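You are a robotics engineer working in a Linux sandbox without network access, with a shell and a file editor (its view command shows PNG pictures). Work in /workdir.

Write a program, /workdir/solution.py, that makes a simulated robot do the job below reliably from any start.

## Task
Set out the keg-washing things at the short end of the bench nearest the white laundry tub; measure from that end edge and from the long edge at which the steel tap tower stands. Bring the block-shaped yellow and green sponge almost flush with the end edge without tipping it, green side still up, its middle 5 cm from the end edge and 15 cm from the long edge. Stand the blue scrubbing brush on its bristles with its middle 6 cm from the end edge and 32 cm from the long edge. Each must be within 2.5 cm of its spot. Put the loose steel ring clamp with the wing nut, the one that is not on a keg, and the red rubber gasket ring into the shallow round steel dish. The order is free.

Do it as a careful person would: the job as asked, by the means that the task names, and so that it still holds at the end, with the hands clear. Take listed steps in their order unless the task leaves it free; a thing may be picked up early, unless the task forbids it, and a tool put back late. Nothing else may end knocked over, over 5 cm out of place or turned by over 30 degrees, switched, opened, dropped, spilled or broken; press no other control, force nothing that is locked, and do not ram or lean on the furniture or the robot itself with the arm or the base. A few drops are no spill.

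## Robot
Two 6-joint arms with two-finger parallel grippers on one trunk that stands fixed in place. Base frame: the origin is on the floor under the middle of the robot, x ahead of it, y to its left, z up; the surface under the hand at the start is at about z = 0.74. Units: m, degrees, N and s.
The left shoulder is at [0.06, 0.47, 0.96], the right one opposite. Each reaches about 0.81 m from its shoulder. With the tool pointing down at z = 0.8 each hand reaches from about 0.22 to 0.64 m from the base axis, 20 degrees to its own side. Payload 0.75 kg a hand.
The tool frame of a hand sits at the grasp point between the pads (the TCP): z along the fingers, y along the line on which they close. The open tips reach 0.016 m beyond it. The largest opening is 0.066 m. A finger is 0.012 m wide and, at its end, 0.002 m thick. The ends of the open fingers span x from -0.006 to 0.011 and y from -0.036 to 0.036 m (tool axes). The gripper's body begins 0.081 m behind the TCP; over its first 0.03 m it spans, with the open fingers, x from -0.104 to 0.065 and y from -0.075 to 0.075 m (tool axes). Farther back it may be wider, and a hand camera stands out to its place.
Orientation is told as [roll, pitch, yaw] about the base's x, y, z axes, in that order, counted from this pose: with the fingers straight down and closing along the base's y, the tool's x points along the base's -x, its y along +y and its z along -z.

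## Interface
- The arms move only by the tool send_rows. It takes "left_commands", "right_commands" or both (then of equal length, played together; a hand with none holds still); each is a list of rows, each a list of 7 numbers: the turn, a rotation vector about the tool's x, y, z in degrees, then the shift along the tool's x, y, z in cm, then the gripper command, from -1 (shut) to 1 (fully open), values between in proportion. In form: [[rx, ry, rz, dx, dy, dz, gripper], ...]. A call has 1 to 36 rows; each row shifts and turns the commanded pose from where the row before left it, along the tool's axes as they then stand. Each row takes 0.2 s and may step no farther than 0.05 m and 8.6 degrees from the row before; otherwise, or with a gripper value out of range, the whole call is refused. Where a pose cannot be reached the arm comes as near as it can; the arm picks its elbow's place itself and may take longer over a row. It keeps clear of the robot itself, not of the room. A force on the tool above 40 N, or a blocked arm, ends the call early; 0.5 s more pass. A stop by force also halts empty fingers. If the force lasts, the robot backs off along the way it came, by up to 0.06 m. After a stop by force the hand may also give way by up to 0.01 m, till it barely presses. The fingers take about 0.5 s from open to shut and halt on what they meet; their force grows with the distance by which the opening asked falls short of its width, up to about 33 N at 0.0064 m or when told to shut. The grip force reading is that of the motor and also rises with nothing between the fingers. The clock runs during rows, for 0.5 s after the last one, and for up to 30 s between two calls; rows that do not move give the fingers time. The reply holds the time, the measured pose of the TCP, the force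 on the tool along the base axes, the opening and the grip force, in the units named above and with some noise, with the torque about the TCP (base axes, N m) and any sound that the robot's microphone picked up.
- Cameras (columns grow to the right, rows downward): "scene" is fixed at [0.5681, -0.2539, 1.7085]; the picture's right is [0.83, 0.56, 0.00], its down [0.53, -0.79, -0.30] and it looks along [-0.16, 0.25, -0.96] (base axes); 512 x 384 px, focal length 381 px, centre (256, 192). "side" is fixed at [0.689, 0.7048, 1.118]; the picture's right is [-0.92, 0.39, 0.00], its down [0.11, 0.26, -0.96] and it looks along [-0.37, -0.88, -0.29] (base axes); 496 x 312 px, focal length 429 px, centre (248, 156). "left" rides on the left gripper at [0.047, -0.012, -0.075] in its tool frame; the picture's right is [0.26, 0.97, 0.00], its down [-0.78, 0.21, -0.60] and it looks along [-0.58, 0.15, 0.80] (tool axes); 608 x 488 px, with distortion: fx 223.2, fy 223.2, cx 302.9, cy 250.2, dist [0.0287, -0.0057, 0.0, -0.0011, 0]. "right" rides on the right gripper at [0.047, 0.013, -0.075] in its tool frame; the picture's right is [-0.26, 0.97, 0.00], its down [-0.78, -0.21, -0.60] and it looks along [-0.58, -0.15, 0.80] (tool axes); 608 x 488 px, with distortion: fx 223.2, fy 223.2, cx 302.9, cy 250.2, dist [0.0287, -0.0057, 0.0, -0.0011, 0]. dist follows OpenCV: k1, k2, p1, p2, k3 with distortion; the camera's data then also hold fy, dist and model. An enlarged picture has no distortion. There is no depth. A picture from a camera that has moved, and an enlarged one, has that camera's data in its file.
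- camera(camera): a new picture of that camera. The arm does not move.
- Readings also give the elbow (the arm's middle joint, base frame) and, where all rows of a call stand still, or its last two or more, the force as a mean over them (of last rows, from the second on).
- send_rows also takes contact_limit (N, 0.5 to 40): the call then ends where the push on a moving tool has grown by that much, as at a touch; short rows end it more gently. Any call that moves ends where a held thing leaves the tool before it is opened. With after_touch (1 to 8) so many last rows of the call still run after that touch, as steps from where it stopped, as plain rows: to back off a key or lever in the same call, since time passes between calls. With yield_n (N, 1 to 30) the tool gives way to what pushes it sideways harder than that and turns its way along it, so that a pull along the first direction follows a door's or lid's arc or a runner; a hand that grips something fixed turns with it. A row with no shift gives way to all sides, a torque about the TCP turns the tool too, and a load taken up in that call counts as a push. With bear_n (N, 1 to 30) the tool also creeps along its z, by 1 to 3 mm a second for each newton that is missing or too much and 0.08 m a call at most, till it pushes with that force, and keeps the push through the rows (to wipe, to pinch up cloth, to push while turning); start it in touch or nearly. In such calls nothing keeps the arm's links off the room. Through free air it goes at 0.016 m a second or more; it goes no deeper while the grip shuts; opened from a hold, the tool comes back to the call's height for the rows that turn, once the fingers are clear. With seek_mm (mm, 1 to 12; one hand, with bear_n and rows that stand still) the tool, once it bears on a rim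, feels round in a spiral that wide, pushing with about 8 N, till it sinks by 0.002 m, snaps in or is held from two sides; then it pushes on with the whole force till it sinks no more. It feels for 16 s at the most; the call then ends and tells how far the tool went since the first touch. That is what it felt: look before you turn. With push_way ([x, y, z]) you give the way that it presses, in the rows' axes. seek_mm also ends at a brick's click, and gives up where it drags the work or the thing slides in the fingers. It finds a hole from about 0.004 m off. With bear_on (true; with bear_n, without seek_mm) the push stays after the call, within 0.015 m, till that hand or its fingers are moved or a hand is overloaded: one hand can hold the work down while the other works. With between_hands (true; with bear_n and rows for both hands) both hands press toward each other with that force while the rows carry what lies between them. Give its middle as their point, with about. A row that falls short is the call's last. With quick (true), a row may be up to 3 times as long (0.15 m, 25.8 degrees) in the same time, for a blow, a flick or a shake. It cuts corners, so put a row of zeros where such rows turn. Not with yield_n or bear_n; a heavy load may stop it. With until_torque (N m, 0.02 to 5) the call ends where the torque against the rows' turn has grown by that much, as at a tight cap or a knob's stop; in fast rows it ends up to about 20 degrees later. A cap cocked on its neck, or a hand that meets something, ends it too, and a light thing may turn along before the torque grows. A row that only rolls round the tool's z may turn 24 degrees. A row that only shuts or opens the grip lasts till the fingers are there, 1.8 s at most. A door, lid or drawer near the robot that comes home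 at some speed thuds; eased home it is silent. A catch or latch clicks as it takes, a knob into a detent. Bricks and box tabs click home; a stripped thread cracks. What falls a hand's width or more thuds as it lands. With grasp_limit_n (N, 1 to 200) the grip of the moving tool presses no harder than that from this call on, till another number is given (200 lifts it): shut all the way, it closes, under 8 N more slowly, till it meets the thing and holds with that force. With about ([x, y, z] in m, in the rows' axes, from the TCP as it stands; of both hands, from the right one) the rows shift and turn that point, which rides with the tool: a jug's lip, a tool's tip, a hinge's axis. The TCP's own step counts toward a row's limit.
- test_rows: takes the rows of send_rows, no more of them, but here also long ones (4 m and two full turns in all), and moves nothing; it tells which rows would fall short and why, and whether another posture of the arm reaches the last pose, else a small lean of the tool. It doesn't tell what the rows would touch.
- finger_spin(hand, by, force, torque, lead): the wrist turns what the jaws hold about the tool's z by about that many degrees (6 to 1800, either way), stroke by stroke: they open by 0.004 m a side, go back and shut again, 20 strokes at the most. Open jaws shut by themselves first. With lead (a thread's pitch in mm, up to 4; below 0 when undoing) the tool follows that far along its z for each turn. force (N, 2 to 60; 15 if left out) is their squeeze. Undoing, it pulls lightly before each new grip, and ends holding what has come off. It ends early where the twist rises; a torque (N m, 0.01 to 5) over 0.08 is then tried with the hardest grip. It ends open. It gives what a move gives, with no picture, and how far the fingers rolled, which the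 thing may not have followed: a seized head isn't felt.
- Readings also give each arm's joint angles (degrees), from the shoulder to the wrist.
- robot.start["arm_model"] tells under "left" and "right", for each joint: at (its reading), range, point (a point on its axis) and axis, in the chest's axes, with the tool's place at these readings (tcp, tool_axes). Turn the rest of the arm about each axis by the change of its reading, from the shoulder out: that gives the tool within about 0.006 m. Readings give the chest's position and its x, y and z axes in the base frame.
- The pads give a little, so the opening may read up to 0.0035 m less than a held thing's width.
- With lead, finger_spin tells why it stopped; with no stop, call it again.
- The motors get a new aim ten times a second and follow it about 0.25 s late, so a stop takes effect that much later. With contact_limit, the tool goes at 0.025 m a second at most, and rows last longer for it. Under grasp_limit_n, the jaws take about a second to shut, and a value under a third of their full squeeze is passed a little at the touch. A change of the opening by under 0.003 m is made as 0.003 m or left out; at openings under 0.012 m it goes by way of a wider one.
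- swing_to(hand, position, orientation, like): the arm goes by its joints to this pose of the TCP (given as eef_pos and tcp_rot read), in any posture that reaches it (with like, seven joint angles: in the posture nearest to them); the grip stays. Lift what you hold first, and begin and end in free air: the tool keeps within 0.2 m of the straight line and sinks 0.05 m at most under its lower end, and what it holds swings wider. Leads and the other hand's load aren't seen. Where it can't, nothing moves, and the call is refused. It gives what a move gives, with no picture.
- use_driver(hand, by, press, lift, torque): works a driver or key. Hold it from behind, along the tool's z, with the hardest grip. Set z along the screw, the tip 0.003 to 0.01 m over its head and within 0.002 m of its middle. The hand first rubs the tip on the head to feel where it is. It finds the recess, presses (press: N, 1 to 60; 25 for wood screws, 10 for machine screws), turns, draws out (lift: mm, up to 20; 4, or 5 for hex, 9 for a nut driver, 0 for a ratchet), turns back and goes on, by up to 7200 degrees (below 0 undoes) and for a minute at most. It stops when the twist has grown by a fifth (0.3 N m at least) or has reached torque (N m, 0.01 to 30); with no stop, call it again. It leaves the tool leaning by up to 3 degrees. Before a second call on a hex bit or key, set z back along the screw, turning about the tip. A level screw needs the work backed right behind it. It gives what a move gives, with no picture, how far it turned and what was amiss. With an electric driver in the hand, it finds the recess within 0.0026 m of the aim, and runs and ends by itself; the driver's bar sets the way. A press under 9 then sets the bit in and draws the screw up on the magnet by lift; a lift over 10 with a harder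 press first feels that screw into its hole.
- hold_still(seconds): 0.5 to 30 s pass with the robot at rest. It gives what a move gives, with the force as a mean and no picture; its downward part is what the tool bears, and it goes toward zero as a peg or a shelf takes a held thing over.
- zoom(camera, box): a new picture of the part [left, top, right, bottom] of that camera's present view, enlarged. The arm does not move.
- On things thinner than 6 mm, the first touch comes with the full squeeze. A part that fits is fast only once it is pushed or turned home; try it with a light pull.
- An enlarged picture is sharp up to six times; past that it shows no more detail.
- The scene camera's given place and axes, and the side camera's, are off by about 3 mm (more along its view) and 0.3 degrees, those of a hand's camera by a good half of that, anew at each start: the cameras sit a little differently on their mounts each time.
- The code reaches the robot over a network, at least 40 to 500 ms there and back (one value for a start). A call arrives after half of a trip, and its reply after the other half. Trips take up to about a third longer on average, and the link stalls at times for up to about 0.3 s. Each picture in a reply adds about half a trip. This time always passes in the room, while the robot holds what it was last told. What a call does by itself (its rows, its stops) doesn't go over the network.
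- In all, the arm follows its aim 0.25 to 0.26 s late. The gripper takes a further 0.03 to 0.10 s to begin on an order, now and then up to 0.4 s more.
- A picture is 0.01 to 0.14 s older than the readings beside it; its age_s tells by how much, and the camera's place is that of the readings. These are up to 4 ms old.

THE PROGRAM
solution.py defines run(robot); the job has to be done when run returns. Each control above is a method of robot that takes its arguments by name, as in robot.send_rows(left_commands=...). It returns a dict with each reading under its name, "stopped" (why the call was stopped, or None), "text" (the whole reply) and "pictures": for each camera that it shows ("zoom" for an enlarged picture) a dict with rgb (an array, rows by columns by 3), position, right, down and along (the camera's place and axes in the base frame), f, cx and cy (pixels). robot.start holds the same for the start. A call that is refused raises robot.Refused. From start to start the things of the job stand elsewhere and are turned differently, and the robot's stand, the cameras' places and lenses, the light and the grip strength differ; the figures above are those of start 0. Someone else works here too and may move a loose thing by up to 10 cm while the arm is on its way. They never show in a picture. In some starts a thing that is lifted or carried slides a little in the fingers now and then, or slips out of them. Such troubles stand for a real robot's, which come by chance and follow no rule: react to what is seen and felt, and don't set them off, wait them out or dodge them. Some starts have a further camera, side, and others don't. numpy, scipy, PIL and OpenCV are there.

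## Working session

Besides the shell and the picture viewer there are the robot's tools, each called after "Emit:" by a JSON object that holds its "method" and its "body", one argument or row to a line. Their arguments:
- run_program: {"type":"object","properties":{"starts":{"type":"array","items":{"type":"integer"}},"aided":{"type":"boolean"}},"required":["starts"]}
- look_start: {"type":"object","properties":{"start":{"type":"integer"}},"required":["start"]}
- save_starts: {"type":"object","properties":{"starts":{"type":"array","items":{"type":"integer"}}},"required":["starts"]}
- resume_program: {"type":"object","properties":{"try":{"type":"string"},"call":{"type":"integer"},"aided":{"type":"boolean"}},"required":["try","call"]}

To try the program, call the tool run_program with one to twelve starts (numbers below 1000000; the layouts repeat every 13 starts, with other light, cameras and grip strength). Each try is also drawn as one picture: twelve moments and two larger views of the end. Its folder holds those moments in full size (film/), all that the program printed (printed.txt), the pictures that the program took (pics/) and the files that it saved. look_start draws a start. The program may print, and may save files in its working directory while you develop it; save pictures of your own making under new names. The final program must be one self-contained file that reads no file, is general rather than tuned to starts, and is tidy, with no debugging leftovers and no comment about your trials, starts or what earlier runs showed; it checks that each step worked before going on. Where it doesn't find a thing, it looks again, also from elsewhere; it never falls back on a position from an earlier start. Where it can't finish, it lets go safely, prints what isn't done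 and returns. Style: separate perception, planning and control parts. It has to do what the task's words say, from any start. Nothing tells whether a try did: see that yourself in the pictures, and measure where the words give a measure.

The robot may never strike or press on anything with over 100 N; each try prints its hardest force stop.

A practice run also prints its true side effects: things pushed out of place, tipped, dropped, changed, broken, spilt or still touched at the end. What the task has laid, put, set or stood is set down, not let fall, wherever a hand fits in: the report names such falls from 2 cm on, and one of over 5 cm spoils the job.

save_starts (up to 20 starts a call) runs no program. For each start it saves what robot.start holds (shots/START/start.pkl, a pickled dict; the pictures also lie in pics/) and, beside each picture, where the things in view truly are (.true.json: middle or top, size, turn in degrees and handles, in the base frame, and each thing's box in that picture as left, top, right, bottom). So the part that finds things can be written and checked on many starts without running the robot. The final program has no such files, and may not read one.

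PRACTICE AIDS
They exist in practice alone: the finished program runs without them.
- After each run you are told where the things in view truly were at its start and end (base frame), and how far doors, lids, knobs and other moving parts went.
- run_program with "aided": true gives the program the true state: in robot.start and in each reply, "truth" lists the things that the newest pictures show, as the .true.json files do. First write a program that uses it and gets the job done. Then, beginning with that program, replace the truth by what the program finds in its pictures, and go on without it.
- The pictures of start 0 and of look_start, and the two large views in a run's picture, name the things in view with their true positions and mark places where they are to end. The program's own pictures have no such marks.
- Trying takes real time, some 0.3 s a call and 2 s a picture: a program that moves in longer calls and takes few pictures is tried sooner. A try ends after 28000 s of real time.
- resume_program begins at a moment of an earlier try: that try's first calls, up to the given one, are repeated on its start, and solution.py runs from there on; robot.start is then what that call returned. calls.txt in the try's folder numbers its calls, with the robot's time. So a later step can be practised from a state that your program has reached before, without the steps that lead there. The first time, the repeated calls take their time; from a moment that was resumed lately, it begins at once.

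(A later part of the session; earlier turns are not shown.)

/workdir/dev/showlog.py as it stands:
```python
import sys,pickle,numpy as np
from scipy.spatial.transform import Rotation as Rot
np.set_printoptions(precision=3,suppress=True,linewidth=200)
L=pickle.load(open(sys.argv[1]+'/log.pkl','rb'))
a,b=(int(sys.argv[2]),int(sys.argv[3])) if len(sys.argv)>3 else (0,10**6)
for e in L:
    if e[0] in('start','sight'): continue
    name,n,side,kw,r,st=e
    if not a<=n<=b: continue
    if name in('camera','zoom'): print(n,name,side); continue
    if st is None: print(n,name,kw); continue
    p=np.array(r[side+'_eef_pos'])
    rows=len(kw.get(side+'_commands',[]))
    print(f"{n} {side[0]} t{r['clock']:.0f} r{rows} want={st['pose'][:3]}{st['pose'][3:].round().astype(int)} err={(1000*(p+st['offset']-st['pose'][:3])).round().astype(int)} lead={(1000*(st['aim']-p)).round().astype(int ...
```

```bash
cd /workdir; python dev/showlog.py runs/010_start10 50 108 | cut -c1-135; python dev/showlog.py runs/010_start12 | grep -B3 -A3 stopped | cut -c1-135
```

```text
50 r t90 r5 want=[ 0.588 -0.054  0.814][15 36  0] err=[-1  1  0] lead=[ 2  2 22] F=[21 20 -8] w=22.0 g=0 
51 r t95 r21 want=[ 0.15 -0.17  1.05][0 0 0] err=[ 0 -1  1] lead=[-2 -2  4] F=[ 5 16  4] w=22.0 g=0 
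52 camera scene
53 r t102 r19 want=[ 0.553 -0.035  0.88 ][45 28  0] err=[-1  0  1] lead=[ 2  0 -3] F=[-24 -19  -1] w=40.1 g=0 
54 camera right
55 r t106 r13 want=[ 0.315 -0.174  0.856][-4 28  0] err=[1 2 1] lead=[-2 -1  5] F=[ 9 12 -6] w=40.1 g=0 
56 camera right
57 r t109 r5 want=[ 0.324 -0.174  0.823][-4 28  0] err=[0 0 3] lead=[-2 -4 -9] F=[1 4 8] w=40.1 g=0 
58 r t111 r6 want=[ 0.333 -0.175  0.791][-4 28  0] err=[ 0 -1 -1] lead=[ 1  0 -4] F=[ -8 -10   7] w=40.1 g=0 
59 camera right
60 r t113 r3 want=[ 0.333 -0.175  0.791][-4 28  0] err=[1 2 0] lead=[ 0 -1 -4] F=[ -6 -10   4] w=40.1 g=0 
61 r t115 r4 want=[ 0.333 -0.175  0.786][-4 28  0] err=[1 2 1] lead=[-3 -2 -6] F=[-1 -2  5] w=40.1 g=0 
62 r t116 r3 want=[ 0.333 -0.175  0.778][-4 28  0] err=[1 2 2] lead=[-3 -2 -7] F=[ 0 -1  6] w=40.1 g=0 
63 r t118 r3 want=[ 0.333 -0.175  0.77 ][-4 28  0] err=[1 2 2] lead=[-3 -2 -7] F=[ 0 -1  7] w=40.1 g=0 
64 r t119 r3 want=[ 0.333 -0.175  0.763][-4 28  0] err=[1 1 1] lead=[-3 -2 -7] F=[-1 -2  6] w=40.1 g=0 
65 r t121 r3 want=[ 0.333 -0.175  0.76 ][-4 28  0] err=[0 1 1] lead=[-2 -2 -6] F=[-2 -4  6] w=40.1 g=0 
66 r t122 r3 want=[ 0.333 -0.175  0.757][-4 28  0] err=[0 1 1] lead=[-2 -1 -6] F=[-3 -4  8] w=40.1 g=0 
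67 r t124 r3 want=[ 0.333 -0.175  0.754][-4 28  0] err=[0 1 1] lead=[-2 -2 -7] F=[-3 -4  8] w=40.3 g=0 
68 r t125 r3 want=[ 0.333 -0.175  0.751][-4 28  0] err=[0 1 4] lead=[ -2  -2 -10] F=[-7 -7 18] w=41.2 g=4 
69 r t127 r2 want=[ 0.333 -0.175  0.754][-4 28  0] err=[0 1 1] lead=[-2 -2 -6] F=[-6 -4 12] w=40.9 g=3 
70 r t129 r4 want=[ 0.333 -0.175  0.754][-4 28  0] err=[ 1 -1  1] lead=[-3  0 -6] F=[-3 -4 10] w=9.5 g=32 
71 r t130 r5 want=[ 0.333 -0.175  0.774][-4 28  0] err=[1 3 4] lead=[0 1 9] F=[  9  11 -14] w=9.5 g=32 
72 r t132 r3 want=[ 0.333 -0.175  0.774][-4 28  0] err=[-1  1 -2] lead=[ 1  0 -3] F=[ -6 -12   2] w=9.5 g=32 
73 r t134 r5 want=[ 0.357 -0.16   0.781][ 1 28  0] err=[0 0 0] lead=[ 1  1 -3] F=[ -9 -10   5] w=9.5 g=32 
74 r t136 r5 want=[ 0.38  -0.144  0.789][ 6 28  0] err=[1 1 0] lead=[ 2  1 -3] F=[-10 -11   3] w=9.5 g=32 
75 r t138 r5 want=[ 0.403 -0.129  0.796][11 28  0] err=[-1  1 -1] lead=[ 3  1 -2] F=[-10 -12   2] w=9.5 g=32 
76 r t140 r5 want=[ 0.427 -0.114  0.804][16 28  0] err=[0 2 0] lead=[ 3  0 -3] F=[-11 -12   1] w=9.5 g=32 
77 r t142 r5 want=[ 0.45  -0.098  0.812][21 28  0] err=[-1  1 -2] lead=[ 3  0 -1] F=[-13 -14   0] w=9.5 g=32 
78 r t144 r5 want=[ 0.479 -0.079  0.812][27 28  0] err=[-1  1 -1] lead=[3 1 0] F=[-15 -14   0] w=9.5 g=32 
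79 r t146 r5 want=[ 0.508 -0.06   0.812][33 28  0] err=[0 2 1] lead=[3 1 0] F=[-18 -16   0] w=9.5 g=32 
80 r t147 r5 want=[ 0.537 -0.041  0.812][39 28  0] err=[0 1 0] lead=[4 1 1] F=[-21 -17   0] w=9.5 g=31 
81 r t149 r5 want=[ 0.566 -0.022  0.812][45 28  0] err=[0 2 0] lead=[3 0 2] F=[-26 -22   0] w=9.5 g=32 
82 r t151 r3 want=[ 0.566 -0.022  0.812][45 28  0] err=[ -5   0 -16] lead=[ 5  4 33] F=[ 4  3 -1] w=9.5 g=32 stopped in row 3 (right ha
83 r t153 r4 want=[ 0.566 -0.022  0.812][45 28  0] err=[ -4  -1 -13] lead=[ 5  4 30] F=[-4 -3 -1] w=9.5 g=32 stopped in row 4 (right ha
84 r t154 r3 want=[ 0.563 -0.023  0.798][45 26  1] err=[-1 -1  0] lead=[ 2  3 10] F=[-7 -6 -2] w=9.5 g=32 
85 r t156 r4 want=[ 0.563 -0.023  0.793][45 26  1] err=[2 0 5] lead=[-1  1 -5] F=[-1 -1  3] w=9.5 g=32 
86 r t158 r3 want=[ 0.563 -0.023  0.785][45 26  1] err=[2 1 6] lead=[-1  1 -6] F=[-2 -3  3] w=9.5 g=32 
87 r t159 r3 want=[ 0.563 -0.023  0.777][45 26  1] err=[1 0 5] lead=[-1  1 -5] F=[-4 -4  4] w=9.5 g=32 
88 r t160 r3 want=[ 0.563 -0.023  0.769][45 26  1] err=[ 1 -1  3] lead=[-1  2 -4] F=[-11  -9   4] w=9.5 g=32 
89 r t162 r3 want=[ 0.563 -0.023  0.762][45 26  1] err=[ 1 -1  5] lead=[-1  2 -5] F=[-20 -18   6] w=9.5 g=32 
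90 r t164 r3 want=[ 0.563 -0.023  0.758][45 26  1] err=[2 0 7] lead=[-2  1 -8] F=[-18 -16   8] w=9.5 g=32 
91 r t165 r3 want=[ 0.563 -0.023  0.754][45 26  1] err=[3 0 9] lead=[ -3   1 -10] F=[-19 -17   8] w=9.5 g=32 
92 r t166 r3 want=[ 0.563 -0.023  0.751][45 26  1] err=[ 5  0 12] lead=[ -4   1 -12] F=[-19 -17   9] w=9.5 g=32 
93 r t168 r3 want=[ 0.563 -0.023  0.748][45 26  1] err=[ 5  1 15] lead=[ -5   1 -15] F=[-15 -14  11] w=9.5 g=32 
94 r t169 r3 want=[ 0.563 -0.023  0.761][45 26  1] err=[4 0 1] lead=[-4  1 -1] F=[-7 -7  0] w=9.5 g=32 
95 r t171 r4 want=[ 0.563 -0.023  0.761][45 26  1] err=[3 1 1] lead=[-2  1 -1] F=[-3 -3  1] w=39.5 g=0 
96 r t173 r5 want=[ 0.563 -0.023  0.794][45 26  1] err=[ 1  0 -4] lead=[ 0  3 20] F=[25 21 -8] w=39.5 g=0 
97 r t175 r6 want=[ 0.563 -0.023  0.827][45 26  1] err=[2 1 5] lead=[ 3  5 26] F=[ 2  2 -9] w=39.5 g=0 
98 r t177 r5 want=[ 0.563 -0.023  0.86 ][45 26  1] err=[0 0 0] lead=[ 3  4 27] F=[-2 -1 -9] w=39.5 g=0 
99 r t182 r19 want=[ 0.15 -0.17  1.05][0 0 0] err=[ 0 -1 -1] lead=[-1 -1  4] F=[ 5 15  3] w=39.5 g=0 
100 camera scene
101 l t188 r19 want=[0.57  0.165 0.921][ 0 20  0] err=[ 0 -1 -2] lead=[ 0 -1  1] F=[-21  16  -4] w=60.0 g=0 
102 camera left
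103 l t191 r5 want=[0.577 0.165 0.887][ 0 20  0] err=[-1  1 -5] lead=[-1  3 -6] F=[ 5 -4  7] w=60.0 g=0 
104 l t193 r5 want=[0.583 0.165 0.853][ 0 20  0] err=[-4  2 -4] lead=[ 0  3 -5] F=[ 3 -3  5] w=60.0 g=0 
105 l t194 r4 want=[0.583 0.165 0.853][ 0 20  0] err=[ 0 -1  0] lead=[ 4 -4 22] F=[ 2  0 -5] w=60.0 g=0 
106 camera left
107 l t197 r3 want=[0.583 0.165 0.86 ][ 0 20  0] err=[-2  0 -6] lead=[ 2 -2 24] F=[ 16 -11  -4] w=60.0 g=0 
108 l t198 r3 want=[0.583 0.165 0.86 ][ 0 20  0] err=[-2 -1  2] lead=[ 3 -2 22] F=[ 17 -12  -3] w=60.0 g=0 
74 r t120 r5 want=[ 0.562 -0.114  0.812][15 26  0] err=[-1  1 -2] lead=[ 3 -2  1] F=[-21 -15  -1] w=9.7 g=33 
75 r t122 r5 want=[ 0.589 -0.105  0.812][15 27  0] err=[-2  0 -3] lead=[ 4 -2  2] F=[-25 -18   0] w=9.7 g=33 
76 r t123 r5 want=[ 0.616 -0.096  0.812][15 28  0] err=[0 2 0] lead=[ 3 -2  3] F=[-31 -22  -1] w=9.7 g=33 
77 r t125 r3 want=[ 0.616 -0.096  0.812][15 28  0] err=[ -6  -2 -14] lead=[ 6  5 33] F=[-26 -21   0] w=9.7 g=33 stopped in row 3 (right
78 r t127 r4 want=[ 0.616 -0.096  0.812][15 28  0] err=[-2 -1 -9] lead=[ 2  5 28] F=[12  8  0] w=9.7 g=33 stopped in row 4 (right hand)
79 r t128 r3 want=[ 0.614 -0.098  0.802][15 27  0] err=[ 0 -1 -1] lead=[2 2 9] F=[20 15 -3] w=9.7 g=33 
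80 r t130 r4 want=[ 0.614 -0.098  0.797][15 27  0] err=[0 0 3] lead=[ 0  1 -5] F=[-10  -8   2] w=9.7 g=33 
81 r t131 r3 want=[ 0.614 -0.098  0.789][15 27  0] err=[0 0 4] lead=[-1  0 -5] F=[-5 -4  2] w=9.7 g=33 
```

View /workdir/runs/010_start10/film.png

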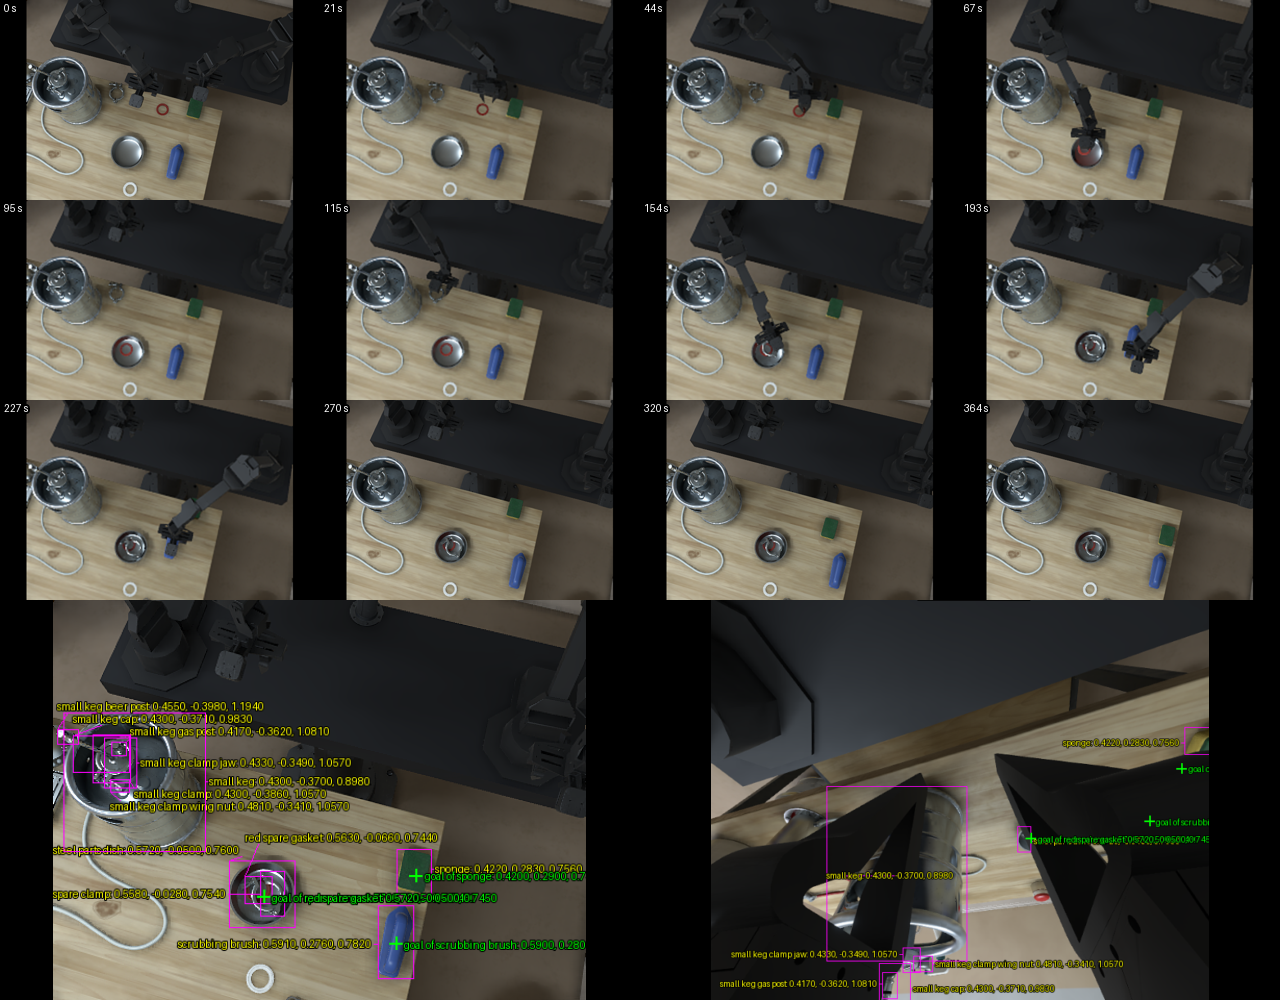

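```bash
cd /workdir; wc -l src/*.py; cat src/0_head.py src/1_perception.py
```

```text
   61 src/0_head.py
  413 src/1_perception.py
  464 src/2_planning.py
  285 src/3_control.py
   79 src/4_job.py
 1302 total
"""Set out the keg-washing things at the laundry-tub end of the bench.

The robot stands at the long edge that carries the tap tower and has the tub end to its left, so
all measures are taken from the bench corner between these two edges.

Perception finds the corner and the things by fitting their shapes to the pictures. Planning picks
hand poses and ways that are in reach and clear. Control moves the hands and checks every step.
Lengths are in metres and angles in degrees; heights named "z" in a shape count from the bench top.
"""
from contextlib import suppress
from dataclasses import dataclass, replace
from heapq import heappop, heappush
from itertools import count, product

import cv2
import numpy as np
from scipy.ndimage import map_coordinates
from scipy.spatial.transform import Rotation

BENCH_Z = 0.74
SPOTS = {"sponge": (0.15, 0.05), "brush": (0.32, 0.06)}  # from the long edge, from the end edge
UP = np.array([0.0, 0.0, 1.0])
TOOL_DOWN = np.diag([-1.0, 1.0, -1.0])
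FULL_OPENING = 0.066
TIP_BEYOND_TCP = 0.016


def turn2(angle):
    c, s = np.cos(np.radians(angle)), np.sin(np.radians(angle))
    return np.array([[c, -s], [s, c]])


def heading(angle):
    return turn2(angle)[:, 0]


def bearing(vector):
    return float(np.degrees(np.arctan2(vector[1], vector[0])))


def unit(vector):
    length = np.linalg.norm(vector)
    return vector / length if length > 1e-6 else np.zeros_like(vector)


def wrap(angle, period=360.0):
    return (angle + period / 2) % period - period / 2


def above(xy, z):
    return np.array([xy[0], xy[1], BENCH_Z + z])


def from_rotvec(vector):
    return Rotation.from_rotvec(vector, degrees=True).as_matrix()


def to_rotvec(matrix):
    return Rotation.from_matrix(matrix).as_rotvec(degrees=True)


# --------------------------------------------------------------------------------------------------
# Perception
# --------------------------------------------------------------------------------------------------

LEAST_MATCH = 0.55


class Shape:
    """A solid as a stack of level slices. A part is (corners, rounding, z_low, z_high).

    Below the height mirrors_below its sides may mirror the wood, and so may show either colour.
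    """

    CELL = 0.0005
    HALF = 0.2

    def __init__(self, parts, hole=0.0, mirrors_below=0.0):
        low, high = min(p[2] for p in parts), max(p[3] for p in parts)
        self.levels = np.linspace(low, high, int(np.ceil((high - low) / 0.004)) + 1)
        self.sure = self.levels >= mirrors_below
        self.reach = max(np.linalg.norm(p[0], axis=1).max() + p[1] for p in parts)
        axis = np.arange(-self.HALF, self.HALF, self.CELL, dtype=np.float32)
        points = np.stack(np.meshgrid(axis, axis, indexing="ij"), -1)
        fields = [self._polygon(points, np.array(p[0], np.float32)) - p[1] for p in parts]
        bore = hole - np.linalg.norm(points, axis=-1) if hole else -1.0
        self.slices = [np.maximum(bore, np.min([f for f, p in zip(fields, parts)
                                                if p[2] - 1e-6 <= z <= p[3] + 1e-6], axis=0))
                       for z in self.levels]
        self.plan = np.min(self.slices, axis=0)

    @staticmethod
    def _polygon(points, corners):
        """Signed distance to a point, a line or a convex, anticlockwise polygon."""
        nearest, inside = np.inf, len(corners) > 2
        for a, b in zip(corners, np.roll(corners, -1, axis=0)):
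            edge, offset = b - a, points - a
            share = np.clip(offset @ edge / max(edge @ edge, 1e-12), 0, 1)
            nearest = np.minimum(nearest, np.linalg.norm(offset - share[..., None] * edge, axis=-1))
            inside = inside & (edge[0] * offset[..., 1] > edge[1] * offset[..., 0])
        return np.where(inside, -nearest, nearest)

    def _read(self, image, local):
        index = np.moveaxis((local + self.HALF) / self.CELL, -1, 0)
        return map_coordinates(image, index, order=1, mode="nearest")

    def plan_distance(self, points, xy, yaw):
        """Distance of points from the outline as seen from straight above."""
        return self._read(self.plan, (points - xy) @ turn2(yaw))

    def ray_distance(self, origin, rays, xy, yaw):
        """By how much each ray misses the solid (below 0: hits it), measured level."""
        slope = rays[..., :2] / np.minimum(rays[..., 2:], -0.02) @ turn2(yaw)
        foot = (origin[:2] - xy) @ turn2(yaw)
        each = np.array([self._read(image, foot + slope * (BENCH_Z + z - origin[2]))
                         for z, image in zip(self.levels, self.slices)])
        return np.maximum(each.min(axis=0), 0) + np.minimum(each[self.sure].min(axis=0), 0)


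@dataclass
class Kind:
    shape: Shape
    colour: str
    level: float      # the height at which its outline is sharpest
    period: float     # the turn after which it looks the same (0 for round things)


def known_kinds():
    centre = [(0.0, 0.0)]
    sponge = [([(-0.04, -0.0245), (0.04, -0.0245), (0.04, 0.0245), (-0.04, 0.0245)], 0.008, 0.025, 0.032)]
    brush = [([(-0.073, 0), (-0.055, -0.016), (-0.036, -0.0232), (0.0735, -0.015), (0.0735, 0.015),
               (-0.036, 0.0232), (-0.055, 0.016)], 0.008, 0.027, 0.038),
             ([(-0.054, -0.004), (-0.054, 0.004)], 0.009, 0.038, 0.052),
             ([(-0.049, -0.004), (-0.049, 0.004)], 0.009, 0.052, 0.066),
             ([(0.064, -0.004), (0.064, 0.004)], 0.009, 0.038, 0.068),
             ([(-0.042, 0), (0.058, 0)], 0.010, 0.066, 0.082),
             ([(-0.042, 0), (0.059, 0)], 0.013, 0.070, 0.078),
             ([(-0.035, 0), (0.050, 0)], 0.004, 0.080, 0.084)]
    clamp = [(centre, 0.0385, 0.0, 0.016),
             ([(-0.047, 0), (-0.036, -0.005)], 0.007, 0.0, 0.016),
             ([(0.034, -0.0125), (0.052, -0.0125)], 0.0045, 0.0, 0.016),
             ([(0.034, 0.0125), (0.052, 0.0125)], 0.0045, 0.0, 0.016),
             ([(0.046, -0.01), (0.046, 0.03)], 0.004, 0.004, 0.012),
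             ([(0.046, 0.025), (0.053, 0.045), (0.039, 0.045)], 0.004, 0.004, 0.012)]
    dish = [(centre, 0.076, 0.037, 0.04), (centre, 0.072, 0.018, 0.037), (centre, 0.069, 0.0, 0.018)]
    return {"sponge": Kind(Shape(sponge), "green", 0.031, 180.0),
            "brush": Kind(Shape(brush), "blue", 0.04, 360.0),
            "clamp": Kind(Shape(clamp, hole=0.027, mirrors_below=0.011), "steel", 0.012, 360.0),
            "gasket": Kind(Shape([(centre, 0.0315, 0.001, 0.004)], hole=0.021), "red", 0.003, 0.0),
            "dish": Kind(Shape(dish, mirrors_below=0.038), "filled", 0.04, 0.0)}


@dataclass
class Thing:
    xy: np.ndarray
    yaw: float = 0.0
    match: float = 1.0    # the share of its outline that the picture bears out
    doubt: float = 0.0    # how far off the place may be, beyond the fixed camera's own error


@dataclass
class Corner:
    """The bench corner; yaw is the way across the bench, along the end edge."""
    xy: np.ndarray
    yaw: float

    def place(self, from_long, from_end):
        return self.xy + turn2(self.yaw) @ (from_long, -from_end)

    def measure(self, xy):
        return (xy - self.xy) @ turn2(self.yaw) * (1, -1)


class Grid:
    """A level raster: rows run along the base's x, columns along its y."""

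    def __init__(self, low, high, cell):
        self.cell = cell
        axes = [np.arange(a, b, cell) for a, b in zip(low, high)]
        self.xy = np.stack(np.meshgrid(*axes, indexing="ij"), -1)

    @classmethod
    def around(cls, xy, half, cell):
        half = cell * round(half / cell)
        return cls(np.subtract(xy, half), np.add(xy, half + cell / 2), cell)

    def at(self, z):
        return np.dstack([self.xy, np.full(self.xy.shape[:2], BENCH_Z + z)])


class View:
    """One picture: its camera model, and its pixels sorted by colour against that of the wood."""

    def __init__(self, picture, wood=None):
        self.rgb = np.asarray(picture["rgb"])
        self.origin = np.array(picture["position"], float)
        self.axes = np.array([picture["right"], picture["down"], picture["along"]], float)
        fy = picture.get("fy") or picture["f"]
        self.lens = np.array([[picture["f"], 0, picture["cx"] - 0.5], [0, fy, picture["cy"] - 0.5], [0, 0, 1]])
        dist = picture.get("dist")
        self.dist = np.zeros(5) if dist is None else np.array(dist, float)
        self.seen = np.ones(self.rgb.shape[:2], np.uint8)
        logs = np.log(cv2.GaussianBlur(self.rgb.astype(np.float32), (0, 0), 0.7) + 4)
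        self.light = logs[..., 1]
        self.warmth = logs[..., 0] - logs[..., 2]
        self.redness = logs[..., 0] - logs[..., 1]
        self.wood = wood or self._wood_colour()

    def _wood_colour(self):
        likely = (self.warmth > 0.12) & (self.warmth < 0.7) & (np.abs(self.redness - 0.1) < 0.16)
        if likely.sum() < 200:
            return 4.9, 0.3, 0.08
        uv = np.argwhere(likely)[::23, ::-1]
        rays = self.rays(uv)
        reach = (BENCH_Z - self.origin[2]) / np.minimum(rays[:, 2], -0.01)
        xy = self.origin[:2] + rays[:, :2] * reach[:, None]
        near = (np.abs(xy - (0.55, -0.05)) < 0.25).all(axis=1)
        u, v = (uv[near] if near.sum() > 50 else uv).T
        return tuple(float(np.median(c[v, u])) for c in (self.light, self.warmth, self.redness))

    def shift(self, pivot, turn, offset):
        """Correct the camera's pose by a turn about a pivot and an offset."""
        self.origin = pivot + turn @ (self.origin - pivot) + offset
        self.axes = self.axes @ turn.T

    def hide_fingers(self, tcp, tool, opening):
        outline = [(0.007, 0.005, 0.019), (0.037, 0.03, -0.042), (0.037, 0.035, -0.06)]
        for side in (-1, 1):
            corners = np.array([(sx * half, side * (opening / 2 + y), z) for half, thick, z in outline
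                                for sx in (-1, 1) for y in (-0.002, thick)])
            share = np.linspace(0, 1, 9)[:, None, None, None]
            cloud = (share * corners[:, None] + (1 - share) * corners).reshape(-1, 3)
            uv = self.pixels(tcp + cloud @ tool.T)
            uv = uv[uv[:, 0] > -1e4]
            cv2.fillConvexPoly(self.seen, cv2.convexHull(uv.astype(np.int32)), 0)

    def hide_ball(self, centre, radius):
        rim = np.array([heading(a) for a in range(0, 360, 45)]) @ self.axes[:2]
        uv = self.pixels(centre + radius * rim)
        if (uv > -1e4).all():
            cv2.fillConvexPoly(self.seen, cv2.convexHull(uv.astype(np.int32)), 0)

    def pixels(self, points):
        x, y, z = np.moveaxis((points - self.origin) @ self.axes.T, -1, 0)
        x, y = x / np.maximum(z, 1e-6), y / np.maximum(z, 1e-6)
        r2 = np.minimum(x * x + y * y, 4.0)
        k1, k2, p1, p2, k3 = self.dist
        gain = 1 + r2 * (k1 + r2 * (k2 + r2 * k3))
        u = x * gain + 2 * p1 * x * y + p2 * (r2 + 2 * x * x)
        v = y * gain + 2 * p2 * x * y + p1 * (r2 + 2 * y * y)
        uv = np.stack([u, v], -1) * self.lens.diagonal()[:2] + self.lens[:2, 2]
        return np.where((x * x + y * y < 25)[..., None], uv, -1e5)

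    def rays(self, uv):
        flat = cv2.undistortPoints(np.array(uv, np.float64).reshape(-1, 1, 2), self.lens, self.dist)[:, 0]
        rays = np.column_stack([flat, np.ones(len(flat))]) @ self.axes
        return rays / np.linalg.norm(rays, axis=1, keepdims=True)

    def sample(self, image, points):
        uv = self.pixels(points).astype(np.float32)
        return cv2.remap(image.astype(np.float32), uv[..., 0], uv[..., 1], cv2.INTER_LINEAR)

    def mask(self, colour):
        light, warmth, redness = (c - w for c, w in zip((self.light, self.warmth, self.redness), self.wood))
        lit = self.light > 2.9
        green = (redness < -0.2) & (warmth - redness > -0.06) & lit
        blue = (warmth < -0.52) & (warmth - redness < -0.36) & lit
        red = (redness > 0.25) & (warmth - redness < 0.25) & lit
        grey = warmth < -np.clip(0.75 * self.wood[1], 0.1, 0.15)
        masks = {"green": green, "blue": blue, "red": red, "steel": grey & ~green & ~blue,
                 "filled": (grey | red) & ~green & ~blue,
                 "wood": ~grey & (np.abs(redness) < 0.15) & (warmth < 0.35) & (light > -0.4)}
        return masks[colour] & (self.seen > 0)

    def evidence(self, colour, points):
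        """+1 where a point has the colour, -1 where it has another and 0 where it is not seen."""
        return self.sample(2.0 * self.mask(colour) - self.seen, points)

    def outline(self, colour):
        """Pixels on the colour's border, except where fingers or the picture's edge make it."""
        mask = cv2.medianBlur(self.mask(colour).astype(np.uint8), 3)
        free = cv2.erode(self.seen, np.ones((7, 7), np.uint8), borderValue=0) > 0
        across = np.argwhere((mask[:, 1:] != mask[:, :-1]) & free[:, 1:]) + (0, 0.5)
        down = np.argwhere((mask[1:] != mask[:-1]) & free[1:]) + (0.5, 0)
        return np.vstack([across, down])[:, ::-1]


def correlate(image, distance, band):
    """Score a shape, given by its distance field, at every cell: colour inside, none just outside."""
    inside, outside = distance < 0, (distance > 0) & (distance < band)
    kernel = inside / max(inside.sum(), 1) - outside / max(outside.sum(), 1)
    return cv2.filter2D(image, -1, kernel.astype(np.float32) / 2, borderType=cv2.BORDER_CONSTANT)


def peak(grid, scores):
    index = np.unravel_index(np.argmax(scores), scores.shape)
    return float(scores[index]), grid.xy[index].copy()


def agreement(view, kind, xy, yaw):
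    """How well the picture's colours bear out the thing at this place, from -1 to 1."""
    points = Grid.around(xy, kind.shape.reach + 0.08, 0.002).at(kind.level)
    distance = kind.shape.ray_distance(view.origin, points - view.origin, xy, yaw)
    evidence = view.evidence(kind.colour, points)
    shares = []
    for part in (distance < -0.001, (distance > 0.002) & (distance < 0.01)):
        shares.append(evidence[part].sum() / max(np.abs(evidence[part]).sum(), 0.3 * part.sum(), 1))
    return float(shares[0] - shares[1]) / 2


def border_rays(view, kind, xy, yaw, band):
    uv = view.outline(kind.colour)
    if not len(uv):
        return np.zeros((0, 3))
    rays = view.rays(uv)
    rays = rays[np.abs(kind.shape.ray_distance(view.origin, rays, xy, yaw)) < band]
    return rays[::len(rays) // 400 + 1]


def robust_fit(misses, guess, centre, spread, scale, rounds=8):
    """Gauss-Newton on misses(parameters) with Cauchy weights and a normal prior (centre, spread)."""
    guess = np.array(guess, float)
    for _ in range(rounds):
        miss = misses(guess)
        slopes = np.column_stack([(misses(guess + d) - misses(guess - d)) / 0.04
                                  for d in np.diag(0.02 * spread)])
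        weights = 40 / len(miss) / (scale ** 2 + miss ** 2)
        normal = slopes.T @ (slopes * weights[:, None]) + np.eye(len(guess))
        step = np.linalg.solve(normal, slopes.T @ (weights * miss) + (guess - centre) / spread)
        guess -= step * spread
        if np.abs(step).max() < 0.003:
            break
    return guess


def fit_thing(view, kind, xy, yaw):
    """Slide and turn the shape until its outline lies on the colour's border."""
    guess = centre = np.array([*xy, yaw])
    for band, scale in ((0.015, 0.003), (0.005, 0.0012)):
        rays = border_rays(view, kind, guess[:2], guess[2], band)
        if len(rays) >= 20:
            guess = robust_fit(lambda g: kind.shape.ray_distance(view.origin, rays, g[:2], g[2]),
                               guess, centre, np.array([0.015, 0.015, 15.0]), scale)
    xy, yaw = guess[:2], float(wrap(guess[2], kind.period)) if kind.period else 0.0
    return Thing(xy, yaw, agreement(view, kind, xy, yaw))


def find_thing(view, kind, grid, allowed=True, tries=2):
    """The best place for the shape anywhere on the grid."""
    evidence = view.evidence(kind.colour, grid.at(kind.level))
    patch = Grid.around((0, 0), kind.shape.reach + 0.012, grid.cell).xy
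    found = []
    for yaw in np.arange(0, kind.period or 1, 15.0):
        scores = correlate(evidence, kind.shape.plan_distance(patch, 0.0, yaw), 0.01)
        found.append((*peak(grid, np.where(allowed, scores, -1)), yaw))
    found.sort(key=lambda f: -f[0])
    picks = []
    for _, xy, yaw in found:
        if len(picks) < tries and all(abs(wrap(yaw - y)) > 40 or np.linalg.norm(xy - p) > 0.02 for p, y in picks):
            picks.append((xy, yaw))
    return max((fit_thing(view, kind, xy, yaw) for xy, yaw in picks), key=lambda t: t.match)


def spot_near(view, kind, thing, radius):
    """Where a thing shows in a hand's picture, within a radius of where it is expected."""
    cell = 0.002
    patch = Grid.around(thing.xy, kind.shape.reach + 0.07, cell).at(kind.level)
    grid = Grid.around(thing.xy, kind.shape.reach + 0.07 + radius, cell)
    distance = kind.shape.ray_distance(view.origin, patch - view.origin, thing.xy, thing.yaw)
    scores = correlate(view.evidence(kind.colour, grid.at(kind.level)), distance, 0.012)
    return peak(grid, np.where(np.linalg.norm(grid.xy - thing.xy, axis=-1) <= radius, scores, -1))


def settle_camera(view, pivot, sights, offset_spread=0.007, turn_spread=2.5):
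    """Correct a hand camera's pose so that things lie where they are known to be.

    Each sight is (kind, thing, the place where it shows). The view is corrected in place; the turn
    about the pivot and the offset are returned.
    """
    spread = np.array([turn_spread] * 3 + [offset_spread] * 3)
    origin, axes = view.origin, view.axes

    def misses(change, borders):
        turn = from_rotvec(change[:3])
        eye = pivot + turn @ (origin - pivot) + change[3:]
        return np.concatenate([
            kind.shape.ray_distance(eye, rays @ turn.T, thing.xy, thing.yaw)
            * min(1.0, 0.15 / np.linalg.norm(above(thing.xy, kind.level) - origin))
            for (kind, thing, _), rays in zip(sights, borders)])

    def centre_misses(change):
        turn = from_rotvec(change[:3])
        eye = pivot + turn @ (origin - pivot) + change[3:]
        result = []
        for kind, thing, shown in sights:
            ray, wanted = turn @ (above(shown, kind.level) - origin), above(thing.xy, kind.level) - eye
            result.extend(0.15 * (ray / np.linalg.norm(ray) - wanted / np.linalg.norm(wanted)))
        return np.array(result)

    change = robust_fit(centre_misses, np.zeros(6), 0.0, spread, 0.02)
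    for band, scale in ((0.012, 0.004), (0.008, 0.002), (0.005, 0.0012)):
        turn = from_rotvec(change[:3])
        view.shift(pivot, turn, change[3:])
        borders = [border_rays(view, kind, thing.xy, thing.yaw, band) @ turn for kind, thing, _ in sights]
        view.origin, view.axes = origin, axes
        if sum(map(len, borders)) >= 20:
            change = robust_fit(lambda c: misses(c, borders), change, 0.0, spread, scale)
    view.shift(pivot, from_rotvec(change[:3]), change[3:])
    return from_rotvec(change[:3]), change[3:]


def find_corner(view):
    """The two straight edges at which the lit wood ends toward the robot and toward the tub."""
    grid = Grid((0.1, -0.5), (0.95, 0.7), 0.002)
    points = grid.at(0)
    wood = cv2.morphologyEx((view.evidence("wood", points) > 0).astype(np.uint8), cv2.MORPH_OPEN,
                            np.ones((7, 7), np.uint8))
    count, labels = cv2.connectedComponents(wood)
    middle = (np.abs(grid.xy - (0.5, -0.05)) < 0.2).all(axis=-1)
    if count < 2:
        return None
    top = labels == 1 + np.argmax(np.bincount(labels[middle], minlength=count)[1:])
    top = cv2.dilate(top.astype(np.uint8), np.ones((21, 21), np.uint8)) > 0
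    light, seen = view.sample(view.light, points), view.sample(view.seen, points) > 0.99
    steps = []
    for axis, inward in ((0, 1), (1, -1)):
        step = np.roll(light, -inward, axis) - np.roll(light, inward, axis)
        valid = top & np.roll(seen, 2, axis) & np.roll(seen, -2, axis) & (step > 0.08)
        valid &= np.roll(light, -4 * inward, axis) > view.wood[0] - 0.55
        steps.append((grid.xy[valid], np.minimum(step[valid], 0.35)))
    best = None
    bins = np.arange(-1, 1.2, 0.001)
    for yaw in np.arange(-20, 20.01, 0.25):
        lines = []
        for axis, (xy, weight) in enumerate(steps):
            votes = np.histogram(xy @ turn2(yaw)[:, axis], bins, weights=weight)[0]
            votes = np.convolve(votes, [1, 2, 3, 4, 3, 2, 1], "same") / 8
            lines.append((votes.max(), bins[votes.argmax()] + 0.0005))
        strength, offsets = np.transpose(lines)
        if best is None or strength.sum() > best[0].sum():
            best = strength, Corner(turn2(yaw) @ offsets, float(yaw))
    return best[1] if best[0].min() > 10 else None


KEG_RADIUS = 0.118
KEG_HEIGHT = 0.316


def find_keg(view, corner):
    """The keg's axis, from the steel hoop at its foot and, where it shows, the one at its top."""
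    grid = Grid((0.0, -1.0), (1.0, 0.2), 0.004)
    patch = Grid.around((0, 0), KEG_RADIUS + 0.03, grid.cell).xy
    radius = np.linalg.norm(patch, axis=-1) - KEG_RADIUS
    hoop, beyond = (radius > -0.008) & (radius < 0), (radius > 0.004) & (radius < 0.016)
    kernel = (hoop / hoop.sum() - beyond / beyond.sum()).astype(np.float32) / 2
    scores = sum(cv2.filter2D(view.evidence("steel", grid.at(z)), -1, kernel, borderType=cv2.BORDER_CONSTANT)
                 for z in (0.01, KEG_HEIGHT - 0.004) if BENCH_Z + z < view.origin[2] - 0.2)
    on_bench = (corner.measure(grid.xy) > KEG_RADIUS).all(axis=-1)
    score, xy = peak(grid, np.where(on_bench, scores, -1))
    return Thing(xy, match=score)


def look_into(view, dish):
    """The brightness over the dish's floor, unknown where it is red."""
    grid = Grid.around(dish.xy, 0.054, 0.002)
    points = grid.at(0.015)
    red = cv2.dilate(view.mask("red").astype(np.uint8), np.ones((3, 3), np.uint8))
    known = (np.linalg.norm(grid.xy - dish.xy, axis=-1) < 0.054) & (view.sample(red, points) < 0.5)
    return np.where(known, view.sample(view.light, points), np.nan)


def share_changed(before, after):
    change = (after - before)[np.isfinite(after - before)]
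    return float(np.mean(np.abs(change) > 0.25)) if len(change) else 0.0
```

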